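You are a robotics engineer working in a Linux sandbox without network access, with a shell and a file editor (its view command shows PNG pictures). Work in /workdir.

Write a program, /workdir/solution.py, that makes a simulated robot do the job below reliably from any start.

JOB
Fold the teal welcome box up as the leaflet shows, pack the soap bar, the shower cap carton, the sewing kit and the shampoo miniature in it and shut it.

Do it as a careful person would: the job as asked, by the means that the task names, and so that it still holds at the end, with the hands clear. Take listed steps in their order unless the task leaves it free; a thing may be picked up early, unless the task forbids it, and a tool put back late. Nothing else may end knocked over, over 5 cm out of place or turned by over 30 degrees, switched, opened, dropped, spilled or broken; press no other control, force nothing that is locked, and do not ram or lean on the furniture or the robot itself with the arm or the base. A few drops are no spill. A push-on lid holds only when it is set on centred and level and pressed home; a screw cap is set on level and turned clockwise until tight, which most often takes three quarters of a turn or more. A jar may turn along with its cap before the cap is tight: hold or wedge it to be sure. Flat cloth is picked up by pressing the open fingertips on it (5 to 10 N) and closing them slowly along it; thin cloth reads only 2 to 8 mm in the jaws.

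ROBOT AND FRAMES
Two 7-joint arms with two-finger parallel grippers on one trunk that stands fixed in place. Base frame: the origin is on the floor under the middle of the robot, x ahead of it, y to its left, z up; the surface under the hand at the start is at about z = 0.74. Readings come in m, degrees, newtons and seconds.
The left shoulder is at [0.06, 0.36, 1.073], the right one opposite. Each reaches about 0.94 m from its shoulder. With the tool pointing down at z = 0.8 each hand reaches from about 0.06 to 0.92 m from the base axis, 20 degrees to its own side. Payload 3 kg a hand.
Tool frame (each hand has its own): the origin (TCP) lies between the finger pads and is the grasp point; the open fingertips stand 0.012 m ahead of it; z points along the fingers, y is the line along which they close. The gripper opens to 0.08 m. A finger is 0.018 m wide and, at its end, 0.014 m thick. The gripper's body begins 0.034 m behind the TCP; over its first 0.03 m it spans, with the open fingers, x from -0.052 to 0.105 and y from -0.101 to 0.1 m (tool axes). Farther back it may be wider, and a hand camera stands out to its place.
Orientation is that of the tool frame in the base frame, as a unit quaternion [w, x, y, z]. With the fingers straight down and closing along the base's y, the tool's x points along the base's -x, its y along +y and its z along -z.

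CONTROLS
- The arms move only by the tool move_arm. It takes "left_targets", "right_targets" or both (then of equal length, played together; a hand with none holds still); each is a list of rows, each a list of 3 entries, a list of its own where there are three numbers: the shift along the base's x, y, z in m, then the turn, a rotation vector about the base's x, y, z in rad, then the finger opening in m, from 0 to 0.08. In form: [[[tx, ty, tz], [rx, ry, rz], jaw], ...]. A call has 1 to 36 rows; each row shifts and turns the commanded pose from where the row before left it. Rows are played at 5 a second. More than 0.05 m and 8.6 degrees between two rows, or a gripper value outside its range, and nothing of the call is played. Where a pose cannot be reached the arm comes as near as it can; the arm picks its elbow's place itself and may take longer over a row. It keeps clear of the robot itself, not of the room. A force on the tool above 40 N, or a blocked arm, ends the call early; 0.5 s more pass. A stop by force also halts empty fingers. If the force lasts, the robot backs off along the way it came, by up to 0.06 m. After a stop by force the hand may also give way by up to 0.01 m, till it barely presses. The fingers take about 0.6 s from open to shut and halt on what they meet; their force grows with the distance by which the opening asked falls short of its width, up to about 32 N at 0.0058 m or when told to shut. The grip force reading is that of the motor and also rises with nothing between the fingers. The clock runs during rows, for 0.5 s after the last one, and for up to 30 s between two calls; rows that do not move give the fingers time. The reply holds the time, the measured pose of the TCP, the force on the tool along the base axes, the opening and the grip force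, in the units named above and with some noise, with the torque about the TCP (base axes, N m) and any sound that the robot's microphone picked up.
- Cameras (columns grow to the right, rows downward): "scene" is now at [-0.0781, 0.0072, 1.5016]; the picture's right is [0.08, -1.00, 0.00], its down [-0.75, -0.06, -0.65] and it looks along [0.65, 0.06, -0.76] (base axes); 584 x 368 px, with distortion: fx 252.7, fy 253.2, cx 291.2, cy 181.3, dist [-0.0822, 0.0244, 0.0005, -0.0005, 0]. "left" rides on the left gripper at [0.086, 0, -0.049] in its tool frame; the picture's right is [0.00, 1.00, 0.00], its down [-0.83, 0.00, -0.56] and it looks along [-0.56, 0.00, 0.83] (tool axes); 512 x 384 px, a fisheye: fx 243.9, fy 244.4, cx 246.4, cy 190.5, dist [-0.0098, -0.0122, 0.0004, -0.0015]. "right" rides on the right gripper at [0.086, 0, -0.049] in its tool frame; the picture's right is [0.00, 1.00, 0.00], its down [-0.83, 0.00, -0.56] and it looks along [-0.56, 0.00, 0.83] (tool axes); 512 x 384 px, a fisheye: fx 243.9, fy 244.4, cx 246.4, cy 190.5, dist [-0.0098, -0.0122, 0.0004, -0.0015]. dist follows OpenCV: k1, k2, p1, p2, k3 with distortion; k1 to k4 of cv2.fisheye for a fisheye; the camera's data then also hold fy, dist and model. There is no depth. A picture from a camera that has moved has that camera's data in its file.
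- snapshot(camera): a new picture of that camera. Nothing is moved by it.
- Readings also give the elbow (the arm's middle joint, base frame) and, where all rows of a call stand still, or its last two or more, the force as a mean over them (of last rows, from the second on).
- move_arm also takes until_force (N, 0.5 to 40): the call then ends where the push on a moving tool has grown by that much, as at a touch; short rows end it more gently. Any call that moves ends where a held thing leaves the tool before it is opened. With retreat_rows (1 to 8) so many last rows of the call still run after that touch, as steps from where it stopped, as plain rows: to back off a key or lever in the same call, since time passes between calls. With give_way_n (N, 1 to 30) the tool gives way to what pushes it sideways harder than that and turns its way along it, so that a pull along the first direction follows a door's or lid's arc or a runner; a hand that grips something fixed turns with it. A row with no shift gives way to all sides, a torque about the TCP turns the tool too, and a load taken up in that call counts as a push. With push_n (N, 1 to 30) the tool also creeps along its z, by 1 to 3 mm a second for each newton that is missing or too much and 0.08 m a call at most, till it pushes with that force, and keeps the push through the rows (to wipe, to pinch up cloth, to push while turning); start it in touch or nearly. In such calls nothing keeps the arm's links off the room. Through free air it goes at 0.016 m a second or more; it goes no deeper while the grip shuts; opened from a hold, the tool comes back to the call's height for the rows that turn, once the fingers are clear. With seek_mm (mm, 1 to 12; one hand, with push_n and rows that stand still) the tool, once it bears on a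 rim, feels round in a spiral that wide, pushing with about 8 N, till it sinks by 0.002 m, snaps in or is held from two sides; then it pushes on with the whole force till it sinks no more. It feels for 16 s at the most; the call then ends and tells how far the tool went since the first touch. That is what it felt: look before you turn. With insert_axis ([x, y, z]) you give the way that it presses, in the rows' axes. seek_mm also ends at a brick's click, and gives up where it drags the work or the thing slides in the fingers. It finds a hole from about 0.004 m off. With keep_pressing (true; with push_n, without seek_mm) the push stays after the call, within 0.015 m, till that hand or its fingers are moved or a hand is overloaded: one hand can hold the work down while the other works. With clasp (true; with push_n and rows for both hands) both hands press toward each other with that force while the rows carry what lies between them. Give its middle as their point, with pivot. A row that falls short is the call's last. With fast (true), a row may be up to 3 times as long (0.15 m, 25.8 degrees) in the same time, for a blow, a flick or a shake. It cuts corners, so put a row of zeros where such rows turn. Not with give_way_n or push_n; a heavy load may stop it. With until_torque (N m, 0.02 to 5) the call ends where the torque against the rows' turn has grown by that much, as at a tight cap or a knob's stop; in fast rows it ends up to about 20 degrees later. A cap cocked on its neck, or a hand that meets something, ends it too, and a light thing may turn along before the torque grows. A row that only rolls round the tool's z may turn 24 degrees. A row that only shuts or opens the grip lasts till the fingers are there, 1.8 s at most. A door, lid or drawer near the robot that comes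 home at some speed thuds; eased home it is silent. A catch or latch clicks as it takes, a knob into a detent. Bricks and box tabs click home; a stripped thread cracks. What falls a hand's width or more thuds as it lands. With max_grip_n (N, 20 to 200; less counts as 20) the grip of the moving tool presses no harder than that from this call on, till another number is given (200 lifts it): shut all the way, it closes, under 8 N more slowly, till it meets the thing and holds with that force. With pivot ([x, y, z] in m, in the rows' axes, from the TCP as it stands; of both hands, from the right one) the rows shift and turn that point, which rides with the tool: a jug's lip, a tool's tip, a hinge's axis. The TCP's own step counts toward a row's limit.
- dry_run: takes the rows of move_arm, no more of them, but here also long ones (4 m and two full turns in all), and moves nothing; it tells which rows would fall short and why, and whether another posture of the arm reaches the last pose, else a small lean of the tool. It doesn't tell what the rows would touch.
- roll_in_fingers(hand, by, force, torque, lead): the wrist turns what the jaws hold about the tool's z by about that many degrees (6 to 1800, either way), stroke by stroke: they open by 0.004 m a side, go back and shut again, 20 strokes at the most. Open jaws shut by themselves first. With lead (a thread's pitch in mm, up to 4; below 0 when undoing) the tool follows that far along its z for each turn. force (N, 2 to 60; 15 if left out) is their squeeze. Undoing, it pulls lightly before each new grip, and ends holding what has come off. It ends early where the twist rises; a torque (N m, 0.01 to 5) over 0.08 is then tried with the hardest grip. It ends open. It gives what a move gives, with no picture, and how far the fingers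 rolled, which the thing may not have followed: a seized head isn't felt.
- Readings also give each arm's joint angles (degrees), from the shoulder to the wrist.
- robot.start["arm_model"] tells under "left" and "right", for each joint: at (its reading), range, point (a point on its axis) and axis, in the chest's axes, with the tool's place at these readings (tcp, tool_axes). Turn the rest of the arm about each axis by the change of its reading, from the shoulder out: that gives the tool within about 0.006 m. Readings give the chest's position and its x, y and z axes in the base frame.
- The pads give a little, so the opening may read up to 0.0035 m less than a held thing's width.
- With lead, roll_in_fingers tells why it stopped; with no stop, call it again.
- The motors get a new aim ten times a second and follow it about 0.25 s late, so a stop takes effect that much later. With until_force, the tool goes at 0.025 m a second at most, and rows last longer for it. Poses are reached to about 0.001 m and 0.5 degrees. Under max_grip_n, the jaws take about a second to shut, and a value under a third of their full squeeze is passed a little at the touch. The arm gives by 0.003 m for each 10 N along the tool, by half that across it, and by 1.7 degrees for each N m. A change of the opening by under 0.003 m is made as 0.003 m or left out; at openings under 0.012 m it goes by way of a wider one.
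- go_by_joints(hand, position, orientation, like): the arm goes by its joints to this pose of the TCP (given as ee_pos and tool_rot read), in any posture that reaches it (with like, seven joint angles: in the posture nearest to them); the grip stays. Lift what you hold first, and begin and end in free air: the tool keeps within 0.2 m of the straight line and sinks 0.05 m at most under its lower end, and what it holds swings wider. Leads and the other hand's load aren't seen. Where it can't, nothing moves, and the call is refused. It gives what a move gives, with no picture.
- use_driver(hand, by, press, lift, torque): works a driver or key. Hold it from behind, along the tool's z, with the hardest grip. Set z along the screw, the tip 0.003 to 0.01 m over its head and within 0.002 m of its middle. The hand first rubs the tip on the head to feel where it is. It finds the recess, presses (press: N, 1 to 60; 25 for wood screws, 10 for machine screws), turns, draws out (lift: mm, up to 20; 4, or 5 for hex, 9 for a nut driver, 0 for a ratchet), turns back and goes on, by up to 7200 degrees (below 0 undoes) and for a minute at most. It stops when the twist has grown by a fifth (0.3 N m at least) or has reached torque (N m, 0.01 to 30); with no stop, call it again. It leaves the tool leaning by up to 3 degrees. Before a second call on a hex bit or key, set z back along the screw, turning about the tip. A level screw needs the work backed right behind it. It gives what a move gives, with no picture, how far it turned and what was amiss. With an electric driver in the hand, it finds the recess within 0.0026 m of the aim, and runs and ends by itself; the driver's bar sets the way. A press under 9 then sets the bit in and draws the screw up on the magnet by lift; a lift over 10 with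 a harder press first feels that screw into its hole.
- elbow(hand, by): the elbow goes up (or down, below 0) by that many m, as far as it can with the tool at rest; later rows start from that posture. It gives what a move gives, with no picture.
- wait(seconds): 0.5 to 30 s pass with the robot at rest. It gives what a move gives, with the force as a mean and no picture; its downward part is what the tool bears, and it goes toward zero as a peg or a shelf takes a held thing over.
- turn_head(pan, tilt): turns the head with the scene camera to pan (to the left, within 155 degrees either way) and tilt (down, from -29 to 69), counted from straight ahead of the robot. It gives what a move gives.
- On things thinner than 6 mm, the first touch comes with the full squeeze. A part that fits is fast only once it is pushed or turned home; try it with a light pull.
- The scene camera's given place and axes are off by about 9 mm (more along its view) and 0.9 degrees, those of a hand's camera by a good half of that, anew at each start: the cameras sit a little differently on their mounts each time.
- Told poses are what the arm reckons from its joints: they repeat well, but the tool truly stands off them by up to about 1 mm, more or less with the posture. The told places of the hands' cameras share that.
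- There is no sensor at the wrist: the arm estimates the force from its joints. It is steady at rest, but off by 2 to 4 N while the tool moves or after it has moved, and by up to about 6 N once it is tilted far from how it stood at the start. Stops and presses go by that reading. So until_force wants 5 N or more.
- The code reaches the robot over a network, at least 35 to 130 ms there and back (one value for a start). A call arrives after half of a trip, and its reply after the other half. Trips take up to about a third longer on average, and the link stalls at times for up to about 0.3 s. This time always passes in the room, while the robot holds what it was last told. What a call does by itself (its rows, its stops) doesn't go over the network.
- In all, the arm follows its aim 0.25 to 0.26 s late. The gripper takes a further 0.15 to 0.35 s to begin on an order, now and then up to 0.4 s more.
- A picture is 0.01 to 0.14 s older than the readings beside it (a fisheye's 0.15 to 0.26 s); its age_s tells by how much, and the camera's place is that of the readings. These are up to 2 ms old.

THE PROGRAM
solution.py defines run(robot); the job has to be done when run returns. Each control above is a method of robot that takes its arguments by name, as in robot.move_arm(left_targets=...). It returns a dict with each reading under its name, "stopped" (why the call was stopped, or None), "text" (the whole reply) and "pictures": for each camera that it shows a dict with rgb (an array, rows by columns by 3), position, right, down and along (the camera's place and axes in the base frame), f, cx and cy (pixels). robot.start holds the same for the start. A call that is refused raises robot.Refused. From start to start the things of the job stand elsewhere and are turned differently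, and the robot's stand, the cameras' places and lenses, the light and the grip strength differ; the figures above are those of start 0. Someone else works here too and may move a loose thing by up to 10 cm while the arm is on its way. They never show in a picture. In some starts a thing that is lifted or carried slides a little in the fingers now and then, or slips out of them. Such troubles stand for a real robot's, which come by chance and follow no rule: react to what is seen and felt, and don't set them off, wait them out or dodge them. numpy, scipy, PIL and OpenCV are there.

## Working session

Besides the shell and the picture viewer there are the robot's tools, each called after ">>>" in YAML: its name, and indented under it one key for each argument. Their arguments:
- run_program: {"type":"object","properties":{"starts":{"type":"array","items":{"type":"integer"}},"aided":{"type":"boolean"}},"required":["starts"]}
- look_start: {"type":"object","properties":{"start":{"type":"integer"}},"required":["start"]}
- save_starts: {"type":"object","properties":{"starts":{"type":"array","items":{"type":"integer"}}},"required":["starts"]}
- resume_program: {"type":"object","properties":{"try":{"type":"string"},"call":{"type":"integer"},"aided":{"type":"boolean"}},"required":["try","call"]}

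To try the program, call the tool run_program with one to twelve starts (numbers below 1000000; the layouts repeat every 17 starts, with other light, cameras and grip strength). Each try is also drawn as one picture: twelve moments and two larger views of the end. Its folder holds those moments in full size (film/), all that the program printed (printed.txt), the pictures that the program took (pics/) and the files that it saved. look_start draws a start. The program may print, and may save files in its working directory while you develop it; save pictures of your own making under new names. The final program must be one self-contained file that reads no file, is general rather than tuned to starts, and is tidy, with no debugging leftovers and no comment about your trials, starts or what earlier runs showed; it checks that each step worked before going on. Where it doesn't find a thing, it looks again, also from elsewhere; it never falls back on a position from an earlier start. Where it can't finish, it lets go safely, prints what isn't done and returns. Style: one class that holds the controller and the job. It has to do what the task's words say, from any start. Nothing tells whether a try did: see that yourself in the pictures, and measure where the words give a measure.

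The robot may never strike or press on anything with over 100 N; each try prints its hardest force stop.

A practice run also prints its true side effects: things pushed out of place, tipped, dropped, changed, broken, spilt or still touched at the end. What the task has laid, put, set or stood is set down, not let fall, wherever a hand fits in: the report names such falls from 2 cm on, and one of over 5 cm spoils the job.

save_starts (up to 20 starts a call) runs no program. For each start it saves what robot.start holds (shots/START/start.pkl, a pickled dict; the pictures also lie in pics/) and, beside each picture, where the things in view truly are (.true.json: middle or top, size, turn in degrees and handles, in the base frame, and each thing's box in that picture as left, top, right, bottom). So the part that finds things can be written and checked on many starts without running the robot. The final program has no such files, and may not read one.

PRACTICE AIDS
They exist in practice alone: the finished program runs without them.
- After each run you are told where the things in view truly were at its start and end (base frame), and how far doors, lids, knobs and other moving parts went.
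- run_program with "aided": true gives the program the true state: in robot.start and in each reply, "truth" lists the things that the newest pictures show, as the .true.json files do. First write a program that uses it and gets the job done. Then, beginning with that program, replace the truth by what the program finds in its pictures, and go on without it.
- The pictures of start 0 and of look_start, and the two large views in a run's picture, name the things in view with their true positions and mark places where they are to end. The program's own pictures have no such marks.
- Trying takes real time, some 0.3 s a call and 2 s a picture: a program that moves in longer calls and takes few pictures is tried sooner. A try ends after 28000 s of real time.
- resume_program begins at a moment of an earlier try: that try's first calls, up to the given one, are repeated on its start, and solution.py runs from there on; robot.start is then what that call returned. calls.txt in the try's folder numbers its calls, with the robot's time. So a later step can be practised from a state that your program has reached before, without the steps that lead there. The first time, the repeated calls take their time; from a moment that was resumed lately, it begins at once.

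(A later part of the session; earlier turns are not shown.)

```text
truly, at the start (base frame, m): teal welcome box middle [0.417, -0.181, 0.741], turned 89.0 degrees; soap bar middle [0.442, 0.247, 0.752], turned 32.0 degrees; teal welcome box inside top [0.416, -0.181, 0.743], turned 89.0 degrees; shower cap carton middle [0.525, 0.292, 0.752], turned 23.0 degrees; sewing kit middle [0.483, 0.173, 0.752], turned 25.0 degrees; shampoo miniature middle [0.564, 0.217, 0.752], turned 34.0 degrees; amenity tray middle [0.504, 0.232, 0.745], turned 28.0 degrees; teal welcome box right front ear middle [0.501, -0.066, 0.741], turned to 0.0 degrees (shut 90.0, open 0.0); teal welcome box inner wall middle [0.544, -0.184, 0.741], turned to 0.0 degrees (shut 90.0, open 0.0); teal welcome box wall top middle [0.521, -0.183, 0.741], turned to 0.0 degrees (shut 90.0, open 0.0); teal welcome box front wall middle [0.497, -0.183, 0.741], turned to 0.0 degrees (shut 90.0, open 0.0); teal welcome box right side middle [0.42, -0.064, 0.741], turned to -0.0 degrees (shut 90.0, open 0.0); teal welcome box left front ear middle [0.497, -0.3, 0.741], turned to 0.0 degrees (shut 90.0, open 0.0); teal welcome box right back ear middle [0.341, -0.063, 0.741], turned to 0.0 degrees (shut 90.0, open 0.0); teal welcome box back wall middle [0.338, -0.18, 0.741], turned to 0.0 degrees (shut 90.0, open 0.0); teal welcome box left side middle [0.415, -0.298, 0.741], turned to -0.0 degrees (shut 90.0, open 0.0)
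truly, at the end (base frame, m): teal welcome box middle [0.499, -0.174, 0.741], turned -160.0 degrees; teal welcome box inside top [0.5, -0.176, 0.743], turned -160.0 degrees; teal welcome box back wall middle [0.52, -0.231, 0.762], turned to 86.9 degrees (shut 90.0, open 0.0); amenity tray middle [0.504, 0.232, 0.745], turned 28.0 degrees; teal welcome box right side middle [0.409, -0.208, 0.762], turned to 91.5 degrees (shut 90.0, open 0.0); teal welcome box lid middle [0.502, -0.181, 0.783], turned to 92.7 degrees (shut 90.0, open 0.0); plant bay light switch middle [0.81, -0.655, 1.084], turned to 18.0 degrees (shut 0.0, open 18.0); teal welcome box wall top middle [0.48, -0.122, 0.783], turned to 80.8 degrees (shut 90.0, open 0.0); teal welcome box lid flap middle [0.483, -0.129, 0.767], turned to 85.4 degrees (shut 90.0, open 0.0); teal welcome box left lid wing middle [0.586, -0.147, 0.768], turned to 96.5 degrees (shut 90.0, open 0.0); teal welcome box inner wall middle [0.481, -0.125, 0.763], turned to 99.3 degrees (shut 90.0, open 0.0); teal welcome box front wall middle [0.479, -0.119, 0.762], turned to 89.5 degrees (shut 90.0, open 0.0)
truly, parts that move: teal welcome box right front ear turns from 90 (shut) to 0 (open) degrees: 0 at the start, -60 to 145 on the way, 89.5 at the end; teal welcome box inner wall turns from 90 (shut) to 0 (open) degrees: 0 at the start, -1.1 to 109.5 on the way, 99.3 at the end; teal welcome box wall top turns from 90 (shut) to 0 (open) degrees: 0 at the start, -0.2 to 98 on the way, 80.8 at the end; teal welcome box front wall turns from 90 (shut) to 0 (open) degrees: 0 at the start, 0 to 90.7 on the way, 89.5 at the end; teal welcome box right side turns from 90 (shut) to 0 (open) degrees: -0 at the start, -0 to 154.7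 on the way, 91.5 at the end; teal welcome box left front ear turns from 90 (shut) to 0 (open) degrees: 0 at the start, -49.9 to 148.2 on the way, 89.5 at the end; teal welcome box right back ear turns from 90 (shut) to 0 (open) degrees: 0 at the start, -59.9 to 148 on the way, 89.4 at the end; teal welcome box back wall turns from 90 (shut) to 0 (open) degrees: 0 at the start, -0.3 to 90.6 on the way, 86.9 at the end

start 89: the program ran to its end; ended at 1469 s after 838 calls; force stops 0; side effects: none; picture: runs/084_start89/film.png
truly, at the start (base frame, m): teal welcome box middle [0.496, -0.241, 0.741], turned -175.0 degrees; soap bar middle [0.632, 0.102, 0.752], turned 163.0 degrees; teal welcome box inside top [0.496, -0.242, 0.743], turned -175.0 degrees; shower cap carton middle [0.544, 0.136, 0.752], turned 154.0 degrees; sewing kit middle [0.662, 0.181, 0.752], turned 156.0 degrees; shampoo miniature middle [0.576, 0.214, 0.752], turned 165.0 degrees; teal welcome box left front ear middle [0.604, -0.149, 0.741], turned to -0.0 degrees (shut 90.0, open 0.0); teal welcome box left side middle [0.612, -0.23, 0.741], turned to 0.0 degrees (shut 90.0, open 0.0); teal welcome box front wall middle [0.488, -0.161, 0.741], turned to -0.0 degrees (shut 90.0, open 0.0); teal welcome box wall top middle [0.486, -0.137, 0.741], turned to 0.0 degrees (shut 90.0, open 0.0); teal welcome box inner wall middle [0.484, -0.114, 0.741], turned to 0.0 degrees (shut 90.0, open 0.0); teal welcome box left back ear middle [0.619, -0.308, 0.741], turned to 0.0 degrees (shut 90.0, open 0.0); teal welcome box back wall middle [0.503, -0.32, 0.741], turned to -0.0 degrees (shut 90.0, open 0.0); amenity tray middle [0.604, 0.159, 0.745], turned 159.0 degrees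; teal welcome box right front ear middle [0.372, -0.17, 0.741], turned to -0.0 degrees (shut 90.0, open 0.0); teal welcome box right side middle [0.379, -0.252, 0.741], turned to -0.0 degrees (shut 90.0, open 0.0)
truly, at the end (base frame, m): teal welcome box middle [0.544, -0.174, 0.741], turned -160.0 degrees; teal welcome box inside top [0.545, -0.176, 0.743], turned -160.0 degrees; teal welcome box back wall middle [0.565, -0.231, 0.762], turned to 86.9 degrees (shut 90.0, open 0.0); teal welcome box right side middle [0.454, -0.207, 0.762], turned to 90.7 degrees (shut 90.0, open 0.0); teal welcome box lid middle [0.547, -0.181, 0.783], turned to 92.9 degrees (shut 90.0, open 0.0); teal welcome box wall top middle [0.525, -0.121, 0.783], turned to 87.5 degrees (shut 90.0, open 0.0); teal welcome box lid flap middle [0.528, -0.129, 0.767], turned to 86.1 degrees (shut 90.0, open 0.0); teal welcome box inner wall middle [0.527, -0.125, 0.763], turned to 91.7 degrees (shut 90.0, open 0.0)
truly, parts that move: teal welcome box left front ear turns from 90 (shut) to 0 (open) degrees: -0 at the start, -56.4 to 142.8 on the way, 89.5 at the end; teal welcome box left side turns from 90 (shut) to 0 (open) degrees: 0 at the start, 0 to 153.7 on the way, 90.6 at the end; teal welcome box front wall turns from 90 (shut) to 0 (open) degrees: -0 at the start, -0.1 to 91 on the way, 89.3 at the end; teal welcome box wall top turns from 90 (shut) to 0 (open) degrees: 0 at the start, -0.2 to 98.6 on the way, 87.5 at the end; teal welcome box inner wall turns from 90 (shut) to 0 (open) degrees: 0 at the start, -1.2 to 99.3 on the way, 91.7 at the end; teal welcome box left back ear turns from 90 (shut) to 0 (open) degrees: 0 at the start, -56.4 to 144.2 on the way, 89.3 at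 the end; teal welcome box back wall turns from 90 (shut) to 0 (open) degrees: -0 at the start, -0.1 to 90.6 on the way, 86.9 at the end; teal welcome box right front ear turns from 90 (shut) to 0 (open) degrees: -0 at the start, -64.1 to 149.6 on the way, 89.5 at the end

start 90: the program ran to its end; ended at 1573 s after 865 calls; force stops 0; side effects: none; picture: runs/084_start90/film.png
truly, at the start (base frame, m): teal welcome box middle [0.605, -0.351, 0.741], turned -9.0 degrees; soap bar middle [0.594, 0.169, 0.752], turned -49.0 degrees; teal welcome box inside top [0.605, -0.349, 0.743], turned -9.0 degrees; shower cap carton middle [0.651, 0.094, 0.752], turned -58.0 degrees; sewing kit middle [0.527, 0.118, 0.752], turned -56.0 degrees; shampoo miniature middle [0.582, 0.044, 0.752], turned -47.0 degrees; amenity tray middle [0.589, 0.106, 0.745], turned -53.0 degrees; teal welcome box left back ear middle [0.503, -0.254, 0.741], turned to 0.0 degrees (shut 90.0, open 0.0); teal welcome box left side middle [0.49, -0.332, 0.741], turned to 0.0 degrees (shut 90.0, open 0.0); teal welcome box left lid wing middle [0.525, -0.179, 0.741], turned to 0.0 degrees (shut 90.0, open 0.0); teal welcome box back wall middle [0.618, -0.272, 0.741], turned to -0.0 degrees (shut 90.0, open 0.0); teal welcome box lid middle [0.63, -0.199, 0.741], turned to -0.0 degrees (shut 90.0, open 0.0); teal welcome box left front ear middle [0.477, -0.412, 0.741], turned to -0.0 degrees (shut 90.0, open 0.0); teal welcome box lid flap middle [0.641, -0.13, 0.741], turned to -0.0 degrees (shut 90.0, open 0.0); teal welcome box front wall middle [0.592, -0.43, 0.741], turned to -0.0 degrees (shut 90.0, open 0.0); teal welcome box wall top middle [0.588, -0.453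, 0.741], turned to 0.0 degrees (shut 90.0, open 0.0)
truly, at the end (base frame, m): teal welcome box middle [0.538, -0.19, 0.741], turned -162.0 degrees; teal welcome box inside top [0.538, -0.192, 0.743], turned -162.0 degrees; teal welcome box back wall middle [0.557, -0.248, 0.762], turned to 86.9 degrees (shut 90.0, open 0.0); teal welcome box right side middle [0.447, -0.22, 0.762], turned to 90.7 degrees (shut 90.0, open 0.0); teal welcome box lid middle [0.54, -0.197, 0.783], turned to 92.8 degrees (shut 90.0, open 0.0); teal welcome box wall top middle [0.52, -0.137, 0.783], turned to 83.6 degrees (shut 90.0, open 0.0); teal welcome box lid flap middle [0.523, -0.145, 0.767], turned to 84.8 degrees (shut 90.0, open 0.0); teal welcome box inner wall middle [0.521, -0.14, 0.763], turned to 96.9 degrees (shut 90.0, open 0.0); teal welcome box front wall middle [0.519, -0.134, 0.762], turned to 89.4 degrees (shut 90.0, open 0.0); teal welcome box left lid wing middle [0.625, -0.166, 0.768], turned to 95.4 degrees (shut 90.0, open 0.0); teal welcome box left side middle [0.629, -0.16, 0.762], turned to 90.7 degrees (shut 90.0, open 0.0)
truly, parts that move: teal welcome box left back ear turns from 90 (shut) to 0 (open) degrees: 0 at the start, -54.3 to 144.6 on the way, 89.3 at the end; teal welcome box left side turns from 90 (shut) to 0 (open) degrees: 0 at the start, 0 to 153.1 on the way, 90.7 at the end; teal welcome box left lid wing turns from 90 (shut) to 0 (open) degrees: 0 at the start, 0 to 161.7 on the way, 95.4 at the end; teal welcome box back wall turns from 90 (shut) to 0 (open) degrees: -0 at the start, -0.2 to 90.6 on the way, 86.9 at the end; teal welcome box lid turns from 90 (shut) to 0 (open) degrees: -0 at the start, -0 to 92.9 on the way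, 92.8 at the end; teal welcome box left front ear turns from 90 (shut) to 0 (open) degrees: -0 at the start, -54.4 to 143.1 on the way, 89.5 at the end; teal welcome box lid flap turns from 90 (shut) to 0 (open) degrees: -0 at the start, -0 to 96 on the way, 84.8 at the end; teal welcome box front wall turns from 90 (shut) to 0 (open) degrees: -0 at the start, -0.1 to 90.9 on the way, 89.4 at the end

start 91: the program ran to its end; ended at 1598 s after 922 calls; force stops 1, the hardest at 40 N; side effects: none; picture: runs/084_start91/film.png
truly, at the start (base frame, m): teal welcome box middle [0.572, -0.337, 0.741], turned -147.0 degrees; soap bar middle [0.609, 0.033, 0.752], turned -156.0 degrees; teal welcome box inside top [0.573, -0.338, 0.743], turned -147.0 degrees; shower cap carton middle [0.521, 0.0, 0.752], turned -165.0 degrees; sewing kit middle [0.58, 0.111, 0.752], turned -163.0 degrees; shampoo miniature middle [0.493, 0.08, 0.752], turned -154.0 degrees; teal welcome box right front ear middle [0.43, -0.331, 0.741], turned to -0.0 degrees (shut 90.0, open 0.0); teal welcome box right side middle [0.473, -0.4, 0.741], turned to 0.0 degrees (shut 90.0, open 0.0); teal welcome box front wall middle [0.529, -0.27, 0.741], turned to -0.0 degrees (shut 90.0, open 0.0); teal welcome box wall top middle [0.516, -0.249, 0.741], turned to 0.0 degrees (shut 90.0, open 0.0); teal welcome box inner wall middle [0.504, -0.23, 0.741], turned to 0.0 degrees (shut 90.0, open 0.0); teal welcome box right back ear middle [0.516, -0.466, 0.741], turned to 0.0 degrees (shut 90.0, open 0.0); teal welcome box back wall middle [0.615, -0.404, 0.741], turned to -0.0 degrees (shut 90.0, open 0.0); amenity tray middle [0.551, 0.056, 0.745], turned -160.0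 degrees; teal welcome box right lid wing middle [0.566, -0.526, 0.741], turned to 0.0 degrees (shut 90.0, open 0.0); teal welcome box left front ear middle [0.627, -0.205, 0.741], turned to -0.0 degrees (shut 90.0, open 0.0)
truly, at the end (base frame, m): teal welcome box middle [0.517, -0.217, 0.741], turned -161.0 degrees; teal welcome box inside top [0.517, -0.219, 0.743], turned -161.0 degrees; teal welcome box back wall middle [0.537, -0.274, 0.762], turned to 86.9 degrees (shut 90.0, open 0.0); teal welcome box right lid wing middle [0.433, -0.251, 0.768], turned to 95.4 degrees (shut 90.0, open 0.0); teal welcome box right side middle [0.426, -0.249, 0.762], turned to 90.6 degrees (shut 90.0, open 0.0); teal welcome box lid middle [0.519, -0.224, 0.783], turned to 92.8 degrees (shut 90.0, open 0.0); teal welcome box wall top middle [0.498, -0.164, 0.783], turned to 86.2 degrees (shut 90.0, open 0.0); teal welcome box lid flap middle [0.501, -0.172, 0.767], turned to 86.1 degrees (shut 90.0, open 0.0); teal welcome box inner wall middle [0.499, -0.168, 0.763], turned to 93.2 degrees (shut 90.0, open 0.0); teal welcome box left lid wing middle [0.604, -0.191, 0.768], turned to 95.5 degrees (shut 90.0, open 0.0); teal welcome box front wall middle [0.497, -0.161, 0.762], turned to 89.3 degrees (shut 90.0, open 0.0); teal welcome box left side middle [0.608, -0.185, 0.762], turned to 90.0 degrees (shut 90.0, open 0.0)
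truly, parts that move: teal welcome box right front ear turns from 90 (shut) to 0 (open) degrees: -0 at the start, -58.6 to 144.4 on the way, 89.5 at the end; teal welcome box right side turns from 90 (shut) to 0 (open) degrees: 0 at the start, 0 to 154.3 on the way, 90.6 at the end; teal welcome box front wall turns from 90 (shut) to 0 (open) degrees: -0 at the start, -0 to 90.7 on the way, 89.3 at the end; teal welcome box wall top turns from 90 (shut) to 0 (open) degrees: 0 at the start, -0.2 to 98.6 on the way, 86.2 at the end; teal welcome box inner wall turns from 90 (shut) to 0 (open) degrees: 0 at the start, -1.4 to 109.1 on the way, 93.2 at the end; teal welcome box right back ear turns from 90 (shut) to 0 (open) degrees: 0 at the start, -58.6 to 144.7 on the way, 89.3 at the end; teal welcome box back wall turns from 90 (shut) to 0 (open) degrees: -0 at the start, -0 to 90.6 on the way, 86.9 at the end; teal welcome box right lid wing turns from 90 (shut) to 0 (open) degrees: 0 at the start, 0 to 161.5 on the way, 95.4 at the end

start 92: the program ran to its end; ended at 1524 s after 913 calls; force stops 1, the hardest at 40 N; side effects: none; picture: runs/084_start92/film.png
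truly, at the start (base frame, m): teal welcome box middle [0.565, -0.285, 0.741], turned -159.0 degrees; soap bar middle [0.578, 0.156, 0.752], turned -54.0 degrees; teal welcome box inside top [0.565, -0.287, 0.743], turned -159.0 degrees; shower cap carton middle [0.628, 0.076, 0.752], turned -63.0 degrees; sewing kit middle [0.507, 0.111, 0.752], turned -61.0 degrees; shampoo miniature middle [0.555, 0.032, 0.752], turned -52.0 degrees; amenity tray middle [0.566, 0.094, 0.745], turned -58.0 degrees; teal welcome box back wall middle [0.594, -0.359, 0.741], turned to -0.0 degrees (shut 90.0, open 0.0); teal welcome box right side middle [0.456, -0.328, 0.741], turned to 0.0 degrees (shut 90.0, open 0.0); teal welcome box right back ear middle [0.485, -0.401, 0.741], turned to 0.0 degrees (shut 90.0, open 0.0); teal welcome box front wall middle [0.536, -0.211, 0.741], turned to -0.0 degrees (shut 90.0, open 0.0); teal welcome box lid middle [0.621, -0.429, 0.741], turned to -0.0 degrees (shut 90.0, open 0.0); teal welcome box wall top middle [0.527, -0.188, 0.741], turned to 0.0 degrees (shut 90.0, open 0.0); teal welcome box right front ear middle [0.426, -0.252, 0.741], turned to -0.0 degrees (shut 90.0, open 0.0); teal welcome box left side middle [0.674, -0.242, 0.741], turned to 0.0 degrees (shut 90.0, open 0.0); teal welcome box right lid wing middle [0.522, -0.47, 0.741], turned to 0.0 degrees (shut 90.0, open 0.0)
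truly, at the end (base frame, m): teal welcome box middle [0.554, -0.199, 0.741], turned -162.0 degrees; teal welcome box inside top [0.554, -0.201, 0.743], turned -162.0 degrees; teal welcome box back wall middle [0.572, -0.256, 0.762], turned to 86.9 degrees (shut 90.0, open 0.0); teal welcome box right side middle [0.462, -0.228, 0.762], turned to 90.6 degrees (shut 90.0, open 0.0); teal welcome box lid middle [0.556, -0.206, 0.783], turned to 92.8 degrees (shut 90.0, open 0.0); teal welcome box wall top middle [0.537, -0.146, 0.783], turned to 85.7 degrees (shut 90.0, open 0.0); teal welcome box lid flap middle [0.539, -0.153, 0.767], turned to 85.4 degrees (shut 90.0, open 0.0); teal welcome box inner wall middle [0.538, -0.149, 0.763], turned to 94.4 degrees (shut 90.0, open 0.0); teal welcome box front wall middle [0.536, -0.142, 0.762], turned to 89.3 degrees (shut 90.0, open 0.0); teal welcome box left lid wing middle [0.641, -0.176, 0.768], turned to 95.4 degrees (shut 90.0, open 0.0); teal welcome box left side middle [0.645, -0.17, 0.762], turned to 90.4 degrees (shut 90.0, open 0.0)
truly, parts that move: teal welcome box back wall turns from 90 (shut) to 0 (open) degrees: -0 at the start, -0.4 to 90.6 on the way, 86.9 at the end; teal welcome box right side turns from 90 (shut) to 0 (open) degrees: 0 at the start, 0 to 154.9 on the way, 90.6 at the end; teal welcome box right back ear turns from 90 (shut) to 0 (open) degrees: 0 at the start, -60.7 to 144.7 on the way, 89.3 at the end; teal welcome box front wall turns from 90 (shut) to 0 (open) degrees: -0 at the start, -0 to 90.7 on the way, 89.3 at the end; teal welcome box lid turns from 90 (shut) to 0 (open) degrees: -0 at the start, -0 to 93 on the way, 92.8 at the end; teal welcome box wall top turns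 from 90 (shut) to 0 (open) degrees: 0 at the start, -0.2 to 98.3 on the way, 85.7 at the end; teal welcome box right front ear turns from 90 (shut) to 0 (open) degrees: -0 at the start, -60.7 to 146.4 on the way, 89.5 at the end; teal welcome box left side turns from 90 (shut) to 0 (open) degrees: 0 at the start, 0 to 152.5 on the way, 90.4 at the end

start 93: the program ran to its end; ended at 1465 s after 822 calls; force stops 0; side effects: none; picture: runs/084_start93/film.png
truly, at the start (base frame, m): teal welcome box middle [0.625, -0.157, 0.741], turned 165.0 degrees; soap bar middle [0.695, 0.19, 0.752], turned -141.0 degrees; teal welcome box inside top [0.624, -0.159, 0.743], turned 165.0 degrees; shower cap carton middle [0.618, 0.135, 0.752], turned -150.0 degrees; sewing kit middle [0.646, 0.258, 0.752], turned -148.0 degrees; shampoo miniature middle [0.57, 0.206, 0.752], turned -139.0 degrees; teal welcome box right back ear middle [0.491, -0.204, 0.741], turned to 0.0 degrees (shut 90.0, open 0.0); teal welcome box right side middle [0.511, -0.128, 0.741], turned to 0.0 degrees (shut 90.0, open 0.0); teal welcome box right lid wing middle [0.481, -0.282, 0.741], turned to 0.0 degrees (shut 90.0, open 0.0); teal welcome box back wall middle [0.604, -0.235, 0.741], turned to -0.0 degrees (shut 90.0, open 0.0); amenity tray middle [0.632, 0.198, 0.745], turned -145.0 degrees; teal welcome box right front ear middle [0.532, -0.049, 0.741], turned to -0.0 degrees (shut 90.0, open 0.0); teal welcome box lid middle [0.585, -0.307, 0.741], turned to -0.0 degrees (shut 90.0, open 0.0); teal welcome box front wall middle [0.645, -0.08, 0.741], turned to -0.0 degrees (shut 90.0, open 0.0); teal welcome box wall top middle [0.651, -0.057, 0.741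], turned to 0.0 degrees (shut 90.0, open 0.0); teal welcome box lid flap middle [0.567, -0.374, 0.741], turned to -0.0 degrees (shut 90.0, open 0.0)
truly, at the end (base frame, m): teal welcome box middle [0.541, -0.192, 0.741], turned -160.0 degrees; teal welcome box inside top [0.542, -0.194, 0.743], turned -160.0 degrees; teal welcome box right lid wing middle [0.457, -0.228, 0.768], turned to 95.1 degrees (shut 90.0, open 0.0); teal welcome box back wall middle [0.562, -0.249, 0.762], turned to 86.9 degrees (shut 90.0, open 0.0); teal welcome box right side middle [0.45, -0.225, 0.762], turned to 89.9 degrees (shut 90.0, open 0.0); teal welcome box lid middle [0.544, -0.199, 0.783], turned to 93.0 degrees (shut 90.0, open 0.0); teal welcome box wall top middle [0.522, -0.14, 0.783], turned to 86.5 degrees (shut 90.0, open 0.0); teal welcome box lid flap middle [0.525, -0.147, 0.766], turned to 84.7 degrees (shut 90.0, open 0.0); teal welcome box inner wall middle [0.523, -0.143, 0.763], turned to 94.1 degrees (shut 90.0, open 0.0); amenity tray middle [0.632, 0.198, 0.745], turned -145.0 degrees; teal welcome box front wall middle [0.521, -0.137, 0.762], turned to 89.4 degrees (shut 90.0, open 0.0); teal welcome box left lid wing middle [0.628, -0.166, 0.768], turned to 95.4 degrees (shut 90.0, open 0.0)
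truly, parts that move: teal welcome box right back ear turns from 90 (shut) to 0 (open) degrees: 0 at the start, -60.5 to 141.1 on the way, 89.3 at the end; teal welcome box right side turns from 90 (shut) to 0 (open) degrees: 0 at the start, 0 to 154.9 on the way, 89.9 at the end; teal welcome box right lid wing turns from 90 (shut) to 0 (open) degrees: 0 at the start, 0 to 161.4 on the way, 95.1 at the end; teal welcome box back wall turns from 90 (shut) to 0 (open) degrees: -0 at the start, -0.1 to 90.6 on the way, 86.9 at the end; teal welcome box right front ear turns from 90 (shut) to 0 (open) degrees: -0 at the start, -60.6 to 147.2 on the way, 89.5 at the end; teal welcome box lid turns from 90 (shut) to 0 (open) degrees: -0 at the start, -0 to 93 on the way, 93 at the end; teal welcome box front wall turns from 90 (shut) to 0 (open) degrees: -0 at the start, -0.1 to 91.4 on the way, 89.4 at the end; teal welcome box wall top turns from 90 (shut) to 0 (open) degrees: 0 at the start, -0.2 to 98.5 on the way, 86.5 at the end

start 94: the program ran to its end; ended at 1584 s after 873 calls; force stops 0; side effects: none; picture: runs/084_start94/film.png
truly, at the start (base frame, m): teal welcome box middle [0.556, -0.142, 0.741], turned -161.0 degrees; soap bar middle [0.689, 0.364, 0.752], turned -16.0 degrees; teal welcome box inside top [0.556, -0.143, 0.743], turned -161.0 degrees; shower cap carton middle [0.778, 0.333, 0.752], turned -25.0 degrees; sewing kit middle [0.662, 0.285, 0.752], turned -23.0 degrees; shampoo miniature middle [0.748, 0.254, 0.752], turned -14.0 degrees; teal welcome box left back ear middle [0.692, -0.178, 0.741], turned to 0.0 degrees (shut 90.0, open 0.0); teal welcome box left lid wing middle [0.708, -0.255, 0.741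], turned to 0.0 degrees (shut 90.0, open 0.0); teal welcome box left side middle [0.666, -0.103, 0.741], turned to 0.0 degrees (shut 90.0, open 0.0); teal welcome box back wall middle [0.582, -0.217, 0.741], turned to -0.0 degrees (shut 90.0, open 0.0); teal welcome box lid middle [0.606, -0.287, 0.741], turned to -0.0 degrees (shut 90.0, open 0.0); teal welcome box left front ear middle [0.64, -0.026, 0.741], turned to -0.0 degrees (shut 90.0, open 0.0); teal welcome box lid flap middle [0.629, -0.354, 0.741], turned to -0.0 degrees (shut 90.0, open 0.0); teal welcome box front wall middle [0.53, -0.066, 0.741], turned to -0.0 degrees (shut 90.0, open 0.0); teal welcome box wall top middle [0.522, -0.044, 0.741], turned to 0.0 degrees (shut 90.0, open 0.0); teal welcome box right back ear middle [0.471, -0.255, 0.741], turned to 0.0 degrees (shut 90.0, open 0.0)
truly, at the end (base frame, m): teal welcome box middle [0.54, -0.189, 0.741], turned -161.0 degrees; teal welcome box inside top [0.54, -0.19, 0.743], turned -161.0 degrees; teal welcome box right lid wing middle [0.456, -0.223, 0.768], turned to 95.8 degrees (shut 90.0, open 0.0); teal welcome box back wall middle [0.56, -0.245, 0.762], turned to 86.9 degrees (shut 90.0, open 0.0); teal welcome box right side middle [0.449, -0.221, 0.762], turned to 90.4 degrees (shut 90.0, open 0.0); teal welcome box lid middle [0.542, -0.195, 0.782], turned to 93.2 degrees (shut 90.0, open 0.0); amenity tray middle [0.719, 0.309, 0.745], turned -20.0 degrees; teal welcome box wall top middle [0.521, -0.136, 0.782], turned to 93.0 degrees (shut 90.0, open 0.0); teal welcome box lid flap middle [0.524, -0.144, 0.766], turned to 86.1 degrees (shut 90.0, open 0.0); teal welcome box inner wall middle [0.522, -0.139, 0.762], turned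 to 86.0 degrees (shut 90.0, open 0.0); teal welcome box front wall middle [0.52, -0.133, 0.762], turned to 89.3 degrees (shut 90.0, open 0.0); teal welcome box left lid wing middle [0.626, -0.163, 0.768], turned to 96.3 degrees (shut 90.0, open 0.0)
truly, parts that move: teal welcome box left back ear turns from 90 (shut) to 0 (open) degrees: 0 at the start, -50.3 to 145.3 on the way, 89.3 at the end; teal welcome box left lid wing turns from 90 (shut) to 0 (open) degrees: 0 at the start, 0 to 163.2 on the way, 96.3 at the end; teal welcome box left side turns from 90 (shut) to 0 (open) degrees: 0 at the start, 0 to 151.9 on the way, 90.5 at the end; teal welcome box back wall turns from 90 (shut) to 0 (open) degrees: -0 at the start, -0.1 to 90.6 on the way, 86.9 at the end; teal welcome box lid turns from 90 (shut) to 0 (open) degrees: -0 at the start, -0 to 93.2 on the way, 93.2 at the end; teal welcome box left front ear turns from 90 (shut) to 0 (open) degrees: -0 at the start, -50.3 to 145.6 on the way, 89.5 at the end; teal welcome box lid flap turns from 90 (shut) to 0 (open) degrees: -0 at the start, -0 to 100.9 on the way, 86.1 at the end; teal welcome box front wall turns from 90 (shut) to 0 (open) degrees: -0 at the start, -0.2 to 90.8 on the way, 89.3 at the end

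start 95: the program ran to its end; ended at 1440 s after 835 calls; force stops 0; side effects: none; picture: runs/084_start95/film.png
truly, at the start (base frame, m): teal welcome box middle [0.627, -0.144, 0.741], turned -86.0 degrees; soap bar middle [0.773, 0.148, 0.752], turned -116.0 degrees; teal welcome box inside top [0.628, -0.144, 0.743], turned -86.0 degrees; shower cap carton middle [0.727, 0.066, 0.752], turned -125.0 degrees; sewing kit middle [0.7, 0.189, 0.752], turned -123.0 degrees; shampoo miniature middle [0.654, 0.109, 0.752], turned -114.0 degrees; teal welcome box wall top middle [0.523, -0.152, 0.741], turned to 0.0 degrees (shut 90.0, open 0.0); teal welcome box inner wall middle [0.5, -0.154, 0.741], turned to 0.0 degrees (shut 90.0, open 0.0); teal welcome box front wall middle [0.547, -0.15, 0.741], turned to -0.0 degrees (shut 90.0, open 0.0); teal welcome box right front ear middle [0.554, -0.267, 0.741], turned to -0.0 degrees (shut 90.0, open 0.0); teal welcome box left front ear middle [0.537, -0.034, 0.741], turned to -0.0 degrees (shut 90.0, open 0.0); teal welcome box right side middle [0.636, -0.261, 0.741], turned to 0.0 degrees (shut 90.0, open 0.0); teal welcome box left side middle [0.618, -0.028, 0.741], turned to 0.0 degrees (shut 90.0, open 0.0); teal welcome box back wall middle [0.706, -0.138, 0.741], turned to -0.0 degrees (shut 90.0, open 0.0); teal welcome box right back ear middle [0.714, -0.255, 0.741], turned to 0.0 degrees (shut 90.0, open 0.0); teal welcome box left back ear middle [0.697, -0.022, 0.741], turned to 0.0 degrees (shut 90.0, open 0.0)
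truly, at the end (base frame, m): teal welcome box middle [0.528, -0.183, 0.741], turned -160.0 degrees; teal welcome box inside top [0.528, -0.185, 0.743], turned -160.0 degrees; teal welcome box right lid wing middle [0.444, -0.218, 0.768], turned to 96.5 degrees (shut 90.0, open 0.0); teal welcome box back wall middle [0.548, -0.24, 0.762], turned to 86.9 degrees (shut 90.0, open 0.0); teal welcome box right side middle [0.437, -0.216, 0.762], turned to 89.1 degrees (shut 90.0, open 0.0); teal welcome box lid middle [0.53, -0.19, 0.783], turned to 92.8 degrees (shut 90.0, open 0.0); teal welcome box wall top middle [0.508, -0.13, 0.783], turned to 85.7 degrees (shut 90.0, open 0.0); teal welcome box lid flap middle [0.511, -0.138, 0.767], turned to 84.9 degrees (shut 90.0, open 0.0); teal welcome box inner wall middle [0.51, -0.134, 0.763], turned to 94.9 degrees (shut 90.0, open 0.0); teal welcome box left lid wing middle [0.614, -0.156, 0.768], turned to 96.9 degrees (shut 90.0, open 0.0); teal welcome box front wall middle [0.507, -0.127, 0.762], turned to 89.4 degrees (shut 90.0, open 0.0)
truly, parts that move: teal welcome box wall top turns from 90 (shut) to 0 (open) degrees: 0 at the start, -0.2 to 98.4 on the way, 85.7 at the end; teal welcome box inner wall turns from 90 (shut) to 0 (open) degrees: 0 at the start, 0 to 109.1 on the way, 94.9 at the end; teal welcome box front wall turns from 90 (shut) to 0 (open) degrees: -0 at the start, -0 to 91.1 on the way, 89.4 at the end; teal welcome box right front ear turns from 90 (shut) to 0 (open) degrees: -0 at the start, -61.2 to 144.5 on the way, 89.5 at the end; teal welcome box left front ear turns from 90 (shut) to 0 (open) degrees: -0 at the start, -54.7 to 148.5 on the way, 89.5 at the end; teal welcome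 box right side turns from 90 (shut) to 0 (open) degrees: 0 at the start, 0 to 155.1 on the way, 89.1 at the end; teal welcome box left side turns from 90 (shut) to 0 (open) degrees: 0 at the start, 0 to 153.2 on the way, 90.6 at the end; teal welcome box back wall turns from 90 (shut) to 0 (open) degrees: -0 at the start, -0.3 to 90.6 on the way, 86.9 at the end

start 96: the program ran to its end; ended at 1533 s after 874 calls; force stops 1, the hardest at 40 N; side effects: none; picture: runs/084_start96/film.png
truly, at the start (base frame, m): teal welcome box middle [0.532, -0.109, 0.741], turned -110.0 degrees; soap bar middle [0.65, 0.173, 0.752], turned -166.0 degrees; teal welcome box inside top [0.534, -0.11, 0.743], turned -110.0 degrees; shower cap carton middle [0.557, 0.155, 0.752], turned -175.0 degrees; sewing kit middle [0.634, 0.255, 0.752], turned -173.0 degrees; shampoo miniature middle [0.543, 0.239, 0.752], turned -164.0 degrees; teal welcome box lid middle [0.677, -0.162, 0.741], turned to -0.0 degrees (shut 90.0, open 0.0); teal welcome box back wall middle [0.607, -0.136, 0.741], turned to -0.0 degrees (shut 90.0, open 0.0); teal welcome box left lid wing middle [0.716, -0.062, 0.741], turned to 0.0 degrees (shut 90.0, open 0.0); teal welcome box lid flap middle [0.743, -0.185, 0.741], turned to -0.0 degrees (shut 90.0, open 0.0); teal welcome box left back ear middle [0.646, -0.026, 0.741], turned to 0.0 degrees (shut 90.0, open 0.0); teal welcome box right lid wing middle [0.643, -0.263, 0.741], turned to 0.0 degrees (shut 90.0, open 0.0); teal welcome box right back ear middle [0.567, -0.246, 0.741], turned to 0.0 degrees (shut 90.0, open 0.0); teal welcome box left side middle [0.572, 0.001, 0.741], turned to 0.0 degrees (shut 90.0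, open 0.0); box leaflet middle [0.936, -0.156, 0.873], turned -92.0 degrees; teal welcome box right side middle [0.492, -0.22, 0.741], turned to 0.0 degrees (shut 90.0, open 0.0)
truly, at the end (base frame, m): teal welcome box middle [0.54, -0.191, 0.741], turned -160.0 degrees; teal welcome box inside top [0.541, -0.193, 0.743], turned -160.0 degrees; teal welcome box right lid wing middle [0.457, -0.226, 0.768], turned to 97.0 degrees (shut 90.0, open 0.0); teal welcome box back wall middle [0.561, -0.248, 0.762], turned to 86.9 degrees (shut 90.0, open 0.0); teal welcome box right side middle [0.449, -0.224, 0.762], turned to 90.3 degrees (shut 90.0, open 0.0); teal welcome box lid middle [0.543, -0.198, 0.783], turned to 93.0 degrees (shut 90.0, open 0.0); amenity tray middle [0.596, 0.206, 0.745], turned -170.0 degrees; teal welcome box wall top middle [0.521, -0.139, 0.783], turned to 87.7 degrees (shut 90.0, open 0.0); teal welcome box lid flap middle [0.524, -0.146, 0.766], turned to 85.1 degrees (shut 90.0, open 0.0); teal welcome box inner wall middle [0.522, -0.142, 0.763], turned to 92.5 degrees (shut 90.0, open 0.0); teal welcome box front wall middle [0.52, -0.135, 0.762], turned to 89.3 degrees (shut 90.0, open 0.0); teal welcome box left lid wing middle [0.627, -0.165, 0.768], turned to 95.2 degrees (shut 90.0, open 0.0)
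truly, parts that move: teal welcome box lid turns from 90 (shut) to 0 (open) degrees: -0 at the start, -0 to 93 on the way, 93 at the end; teal welcome box back wall turns from 90 (shut) to 0 (open) degrees: -0 at the start, -0.3 to 90.6 on the way, 86.9 at the end; teal welcome box left lid wing turns from 90 (shut) to 0 (open) degrees: 0 at the start, 0 to 161.7 on the way, 95.2 at the end; teal welcome box lid flap turns from 90 (shut) to 0 (open) degrees: -0 at the start, -0 to 100.3 on the way, 85.1 at the end; teal welcome box left back ear turns from 90 (shut) to 0 (open) degrees: 0 at the start, -59.5 to 145.4 on the way, 89.3 at the end; teal welcome box right lid wing turns from 90 (shut) to 0 (open) degrees: 0 at the start, 0 to 164.3 on the way, 97 at the end; teal welcome box right back ear turns from 90 (shut) to 0 (open) degrees: 0 at the start, -63.4 to 143 on the way, 89.3 at the end; teal welcome box left side turns from 90 (shut) to 0 (open) degrees: 0 at the start, 0 to 154.6 on the way, 90.4 at the end
```

```bash
cd /workdir; cat > summ.sh <<'E'
#!/bin/bash
# summ.sh 084 : troubles, stops and postures in a batch
for d in runs/$1_start*; do echo "== ${d##*_} $(tail -1 $d/log.txt)"; grep -E "^The |Trouble|Not done|Error|posture|refused| NO |NONE|<<<|   ! " $d/log.txt | grep -vE "held thing left|heard: click|folded, packed|slipped off the pad" | sed -E 's/the force on the tool passed its limit at //; s/\(the readings.*//; s/  +/ /g' | cut -c1-150; done
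E
chmod +x summ.sh; ./summ.sh 084; grep -c "slipped off" runs/084*/log.txt | cut -d: -f2 | xargs
```

```text
== start85 end #1002 1752.9 real 3205
 ! #82 stopped in row 11 (right hand): 40 N 
The right side: the right hand was stopped.
 posture #313 ['fold_ears', 'fold_ear'] right [ -4. -8. 12. 168. 9. 12. -11.] room 6 [ -3. -8. 11. 168. 9. 12. -10.]
== start86 end #847 1529.9 real 2841
#577 L22 r 2 ok 652 12/0 545,-192,-162 [ 3.3 -0.5 -0.9] rw=97/97 <<<
== start87 end #906 1652.8 real 3064
 ! #73 stopped in row 7 (right hand): 40 N 
The right side: the right hand was stopped.
 ! #181 stopped in row 11 (left hand): 40 N 
The left side: the left hand was stopped.
== start88 end #888 1533.3 real 2917
 ! #98 stopped in row 7 (right hand): 40 N 
The right side: the right hand was stopped.
 posture #245 ['fold_ears', 'fold_ear'] right [ 2. -12. 13. 172. 11. 11. -6.] room 2 [ 1. -12. 15. 172. 13. 11. -8.]
The shower cap carton: it is not where it was.
#870 L54 l 2 ok 473 7/0 497,-173,200 [-1.3 0.7 -0.4] BW=85/86 LID=102/87 FLAP=58/90 <<<
== start89 end #838 1469.4 real 2699
 posture #43 ['raise_sides', 'set_panel', 'fold_panel'] right [ 4. 18. 10. 127. -5. 35. 101.] room -6 [ 5. 18. 9. 128. -4. 35. 101.]
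 posture #73 ['raise_sides', 'set_panel', 'fold_panel'] right [ 14. 12. -1. 143. -7. 12. 102.] room 3 [ 16. 12. -2. 143. -6. 12. 102.]
== start90 end #865 1573.3 real 2917
 posture #132 ['raise_sides', 'set_panel', 'fold_panel'] right [ 8. 25. 10. 116. -7. 40. 91.] room 5 [ 9. 25. 9. 116. -6. 40. 91.]
#847 L50 l 2 ok 449 5/0 538,-189,198 [ 0.4 0.7 -0. ] BW=87/86 LID=101/87 FLAP=59/90 <<<
== start91 end #922 1597.8 real 2933
 ! #78 stopped in row 9 (right hand): 40 N 
The right side: the right hand was stopped.
 posture #264 ['fold_ears', 'fold_ear'] right [ -5. -9. 13. 169. 12. 12. -14.] room 5 [ -7. -9. 14. 169. 13. 12. -15.]
#669 L26 r 2 ok 600 6/2 510,-192,197 [ 0.6 3.1 -0.7] FLAP=50/54 <<<
#706 L29 soap ba NONE truth [609. 33. 752.]
#904 L55 l 2 ok 423 3/0 515,-216,199 [-1. -0.1 -0.4] BW=87/86 LID=100/87 FLAP=60/90 <<<
== start92 end #913 1524.4 real 2869
 ! #76 stopped in row 10 (right hand): 40 N 
The right side: the right hand was stopped.
 posture #139 ['raise_sides', 'set_panel', 'fold_panel'] right [ 8. 26. 10. 115. -7. 40. 93.] room -5 [ 9. 26. 9. 115. -6. 40. 92.]
#895 L52 l 2 ok 445 4/0 553,-199,197 [-0.2 -0.7 -0.5] BW=87/86 LID=100/88 FLAP=60/90 <<<
== start93 end #822 1465.0 real 2719
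The sewing kit: it was missed or lost, or the hand was stopped.
== start94 end #873 1583.7 real 2847
#855 L51 l 2 ok 444 4/0 539,-189,199 [-0.2 -1.1 -0.2] WT=80/93 IW=99/86 BW=86/86 LID=101/88 FLAP=60/90 <<<
== start95 end #835 1440.2 real 2702
The sewing kit: it is not where it was.
== start96 end #874 1532.6 real 2806
 ! #180 stopped in row 11 (left hand): 40 N 
The left side: the left hand was stopped.
#856 L52 l 2 ok 425 6/0 540,-189,200 [ 0.4 1.1 -0. ] BW=85/86 LID=101/88 FLAP=58/90 <<<
3 0 1 1 2 1 3 5 0 2 1 1
```

```bash
cd /workdir; awk '/== pack/,/== shut/' runs/084_start93/log.txt | grep -vE " l 1 ok" | cut -c1-130 | grep -A9 -B4 "missed or lost"; for s in 85 87 88 91 92 96; do grep -B1 -A2 "passed its limit" runs/084_start$s/log.txt | grep -E " L[0-9]" | cut -c1-120; done; sed -n 70,86p runs/084_start85/calls.txt | awk '{printf "%s %s %s; ", $1,$2,$4}'
```

```text
#661 L34 shower   [ 602. -172.  109.    4.] local [-65.   2.] err [0.2 0.4] -1 z1 tilt 0
#664 L36 sewing   [647. 258.  31.   4.] local [-251. -388.] err [-0.4  0.8] -1 z0 tilt 0
#669 L37 sewing   [648. 258.  32.   4.] local [-253. -388.] err [-12.3 -55.6] 2 z0 tilt 0
#672 carry.gri:951 L [-252.9 -388.4    9.3] F[0 2 0] w0.0 g0 | 
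The sewing kit: it was missed or lost, or the hand was stopped.
#677 L38 sewing   [667. 198.  29.   4.] local [-251. -325.] err [-0.6  1.3] -1 z0 tilt 0
#682 L39 sewing   [668. 200.  30.   4.] local [-252. -327.] err [-2.2  0.3] 0 z0 tilt 0
#685 carry.gri:951 L [-252.1 -326.6    9.2] F[0 0 1] w35.3 g20 | 
#693 set_d.gri:971 L [-0.1 -0.   7.1] F[-1  0  2] w43.4 g0 | 
#698 L40 sewing   [ 540. -193.   19.    4.] local [ 1. -0.] err [-1.1  0.2] -1 z1 tilt 0
#708 L42 sewing   [ 533. -175.   20.    4.] local [  2. -19.] err [ 0.1 -0. ] 0 z1 tilt 0
#711 L44 shampoo  [578. 209.  39.   4.] local [-170. -366.] err [-8.3  2.9] -2 z0 tilt 0
#716 L45 shampoo  [573. 207.  42.   4.] local [-164. -366.] err [-3.2  1. ] 0 z0 tilt 0
#719 carry.gri:951 L [-164.7 -366.     9.1] F[-1  0  4] w31.6 g20 | 
#68 L4 r 2 ok 494 3/0 616,-153,148 [ 0.6 -1.  -0.2] RS=33/33  
#89 L5 r 2 ok 533 4/0 625,-161,149 [ 0.3 -0.8 -0.4] RS=79/79  
#68 L4 r 2 ok 577 10/0 551,-27,228 [ 0.6 -0.4 -0. ] RS=59/59  
#80 L5 r 2 ok 578 9/0 554,-23,228 [-0.1  0.7  0.2] RS=59/59  
#176 L10 l 2 ok 602 12/0 536,-192,201 [ 0.3 -0.1  0.3] LS=58/58  
#188 L11 l 2 ok 616 12/0 530,-195,201 [ 0.5 -0.   0.1] LS=58/58  
#90 L5 r 2 ok 517 6/0 413,-232,87 [-0.7 -1.1 -0.4] RS=82/83  
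#105 L6 r 2 ok 526 4/0 413,-251,86 [-0.4 -0.1 -0.3] RS=84/84  
#70 L4 r 2 ok 581 9/0 575,-333,212 [-0.7  0.5 -0.2] RS=57/58  
#85 L5 r 2 ok 533 4/0 597,-324,210 [-0.3 -0.5 -0.1] RS=78/78  
#71 L4 r 2 ok 579 10/0 569,-285,200 [ 0.1 -1.7 -0.7] RS=57/57  
#83 L5 r 2 ok 582 11/0 575,-282,200 [ 0.1 -1.1 -0.7] RS=56/57  
#166 L9 l 2 ok 574 5/0 536,-191,201 [1.  0.4 0.3] LS=31/30  
#187 L10 l 2 ok 619 9/0 514,-203,203 [ 0.5 -0.3  0.1] LS=77/77  
70 122.4 go_by_joints; 71 124.1 move_arm; 72 126.1 move_arm; 73 127.0 move_arm; 74 128.4 move_arm; 75 129.1 move_arm; 76 130.5 move_arm; 77 131.4 move_arm; 78 132.2 move_arm; 79 134.9 move_arm; 80 137.7 move_arm; 81 140.2 move_arm; 82 143.1 move_arm; 83 144.5 move_arm; 84 148.0 go_by_joints; 85 149.6 move_arm; 86 149.6 snapshot; 
```

```bash
cd /workdir; for d in runs/08*_start*; do [ -f $d/log.txt ] && awk -v d=$d '/== pack/{p=1} /== shut/{p=0} p&&/   ! |^The /{print substr(d,6), substr($0,1,110)}' $d/log.txt; done; grep -hE "set_d.gri| down L.*g[12][0-9] \| *$" runs/08[234]*/log.txt | sed -E 's/.*\[ *[-0-9.]+ +[-0-9.]+ +([-0-9.]+) *\] F.*/\1/' | sort -n | awk '{a[NR]=$1} END{print NR, a[1], a[2], a[int(NR/2)], a[NR-2], a[NR-1], a[NR]}'; grep -h "thud" runs/08*/log.txt | head
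```

```text
080_start34 The soap bar: the left hand was stopped.
080_start34 The soap bar: the left hand was stopped.
080_start34 The soap bar: the left hand was stopped.
080_start34 The soap bar: the left hand was stopped.
080_start34 The soap bar: the left hand was stopped.
080_start34 The soap bar: the left hand was stopped.
080_start34 The soap bar: the left hand was stopped.
080_start34 The soap bar: the left hand was stopped.
080_start34 The soap bar: the left hand was stopped.
080_start34 The soap bar: the left hand was stopped.
080_start34 The soap bar: the left hand was stopped.
080_start34 The soap bar: the left hand was stopped.
080_start34 The soap bar: the left hand was stopped.
080_start34 The soap bar: the left hand was stopped.
080_start34 The soap bar: the left hand was stopped.
080_start34 The soap bar: the left hand was stopped.
080_start34 The soap bar: the left hand was stopped.
080_start34 The soap bar: the left hand was stopped.
080_start34 The soap bar: the left hand was stopped.
080_start34 The soap bar: the left hand was stopped.
080_start34 The soap bar: the left hand was stopped.
080_start34 The soap bar: the left hand was stopped.
080_start34 The soap bar: the left hand was stopped.
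080_start34 The soap bar: the left hand was stopped.
080_start34 The soap bar: the left hand was stopped.
080_start34 The soap bar: the left hand was stopped.
080_start34 The soap bar: the left hand was stopped.
080_start34 The soap bar: the left hand was stopped.
080_start41    ! #799 stopped in row 5 (left hand): the held thing left the tool; the commanded pose is now the measured o
080_start41 The shampoo miniature: it was missed or lost, or the hand was stopped.
080_start46 The soap bar: the left hand was stopped.
080_start46 The soap bar: the left hand was stopped.
080_start46 The soap bar: the left hand was stopped.
080_start46 The soap bar: the left hand was stopped.
080_start46 The soap bar: the left hand was stopped.
080_start46 The soap bar: the left hand was stopped.
080_start46 The soap bar: the left hand was stopped.
080_start46 The soap bar: the left hand was stopped.
080_start46 The soap bar: the left hand was stopped.
080_start46 The soap bar: the left hand was stopped.
080_start46 The soap bar: the left hand was stopped.
080_start46 The soap bar: the left hand was stopped.
080_start46 The soap bar: the left hand was stopped.
080_start46 The soap bar: the left hand was stopped.
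080_start46 The soap bar: the left hand was stopped.
080_start46 The soap bar: the left hand was stopped.
080_start46 The soap bar: the left hand was stopped.
080_start46 The soap bar: the left hand was stopped.
080_start46 The soap bar: the left hand was stopped.
080_start46 The soap bar: the left hand was stopped.
080_start46 The soap bar: the left hand was stopped.
080_start46 The soap bar: the left hand was stopped.
080_start46 The soap bar: the left hand was stopped.
080_start46 The soap bar: the left hand was stopped.
080_start46 The soap bar: the left hand was stopped.
080_start46 The soap bar: the left hand was stopped.
080_start46 The soap bar: the left hand was stopped.
080_start46 The soap bar: the left hand was stopped.
083_start66 The soap bar: it is not where it was.
083_start66 The soap bar: it is not where it was.
083_start67 The soap bar: it is not where it was.
083_start70 The shampoo miniature: it is not where it was.
084_start88 The shower cap carton: it is not where it was.
084_start93 The sewing kit: it was missed or lost, or the hand was stopped.
084_start95 The sewing kit: it is not where it was.
103 6.9 7.1 7.9 13. 13.2 13.6
```

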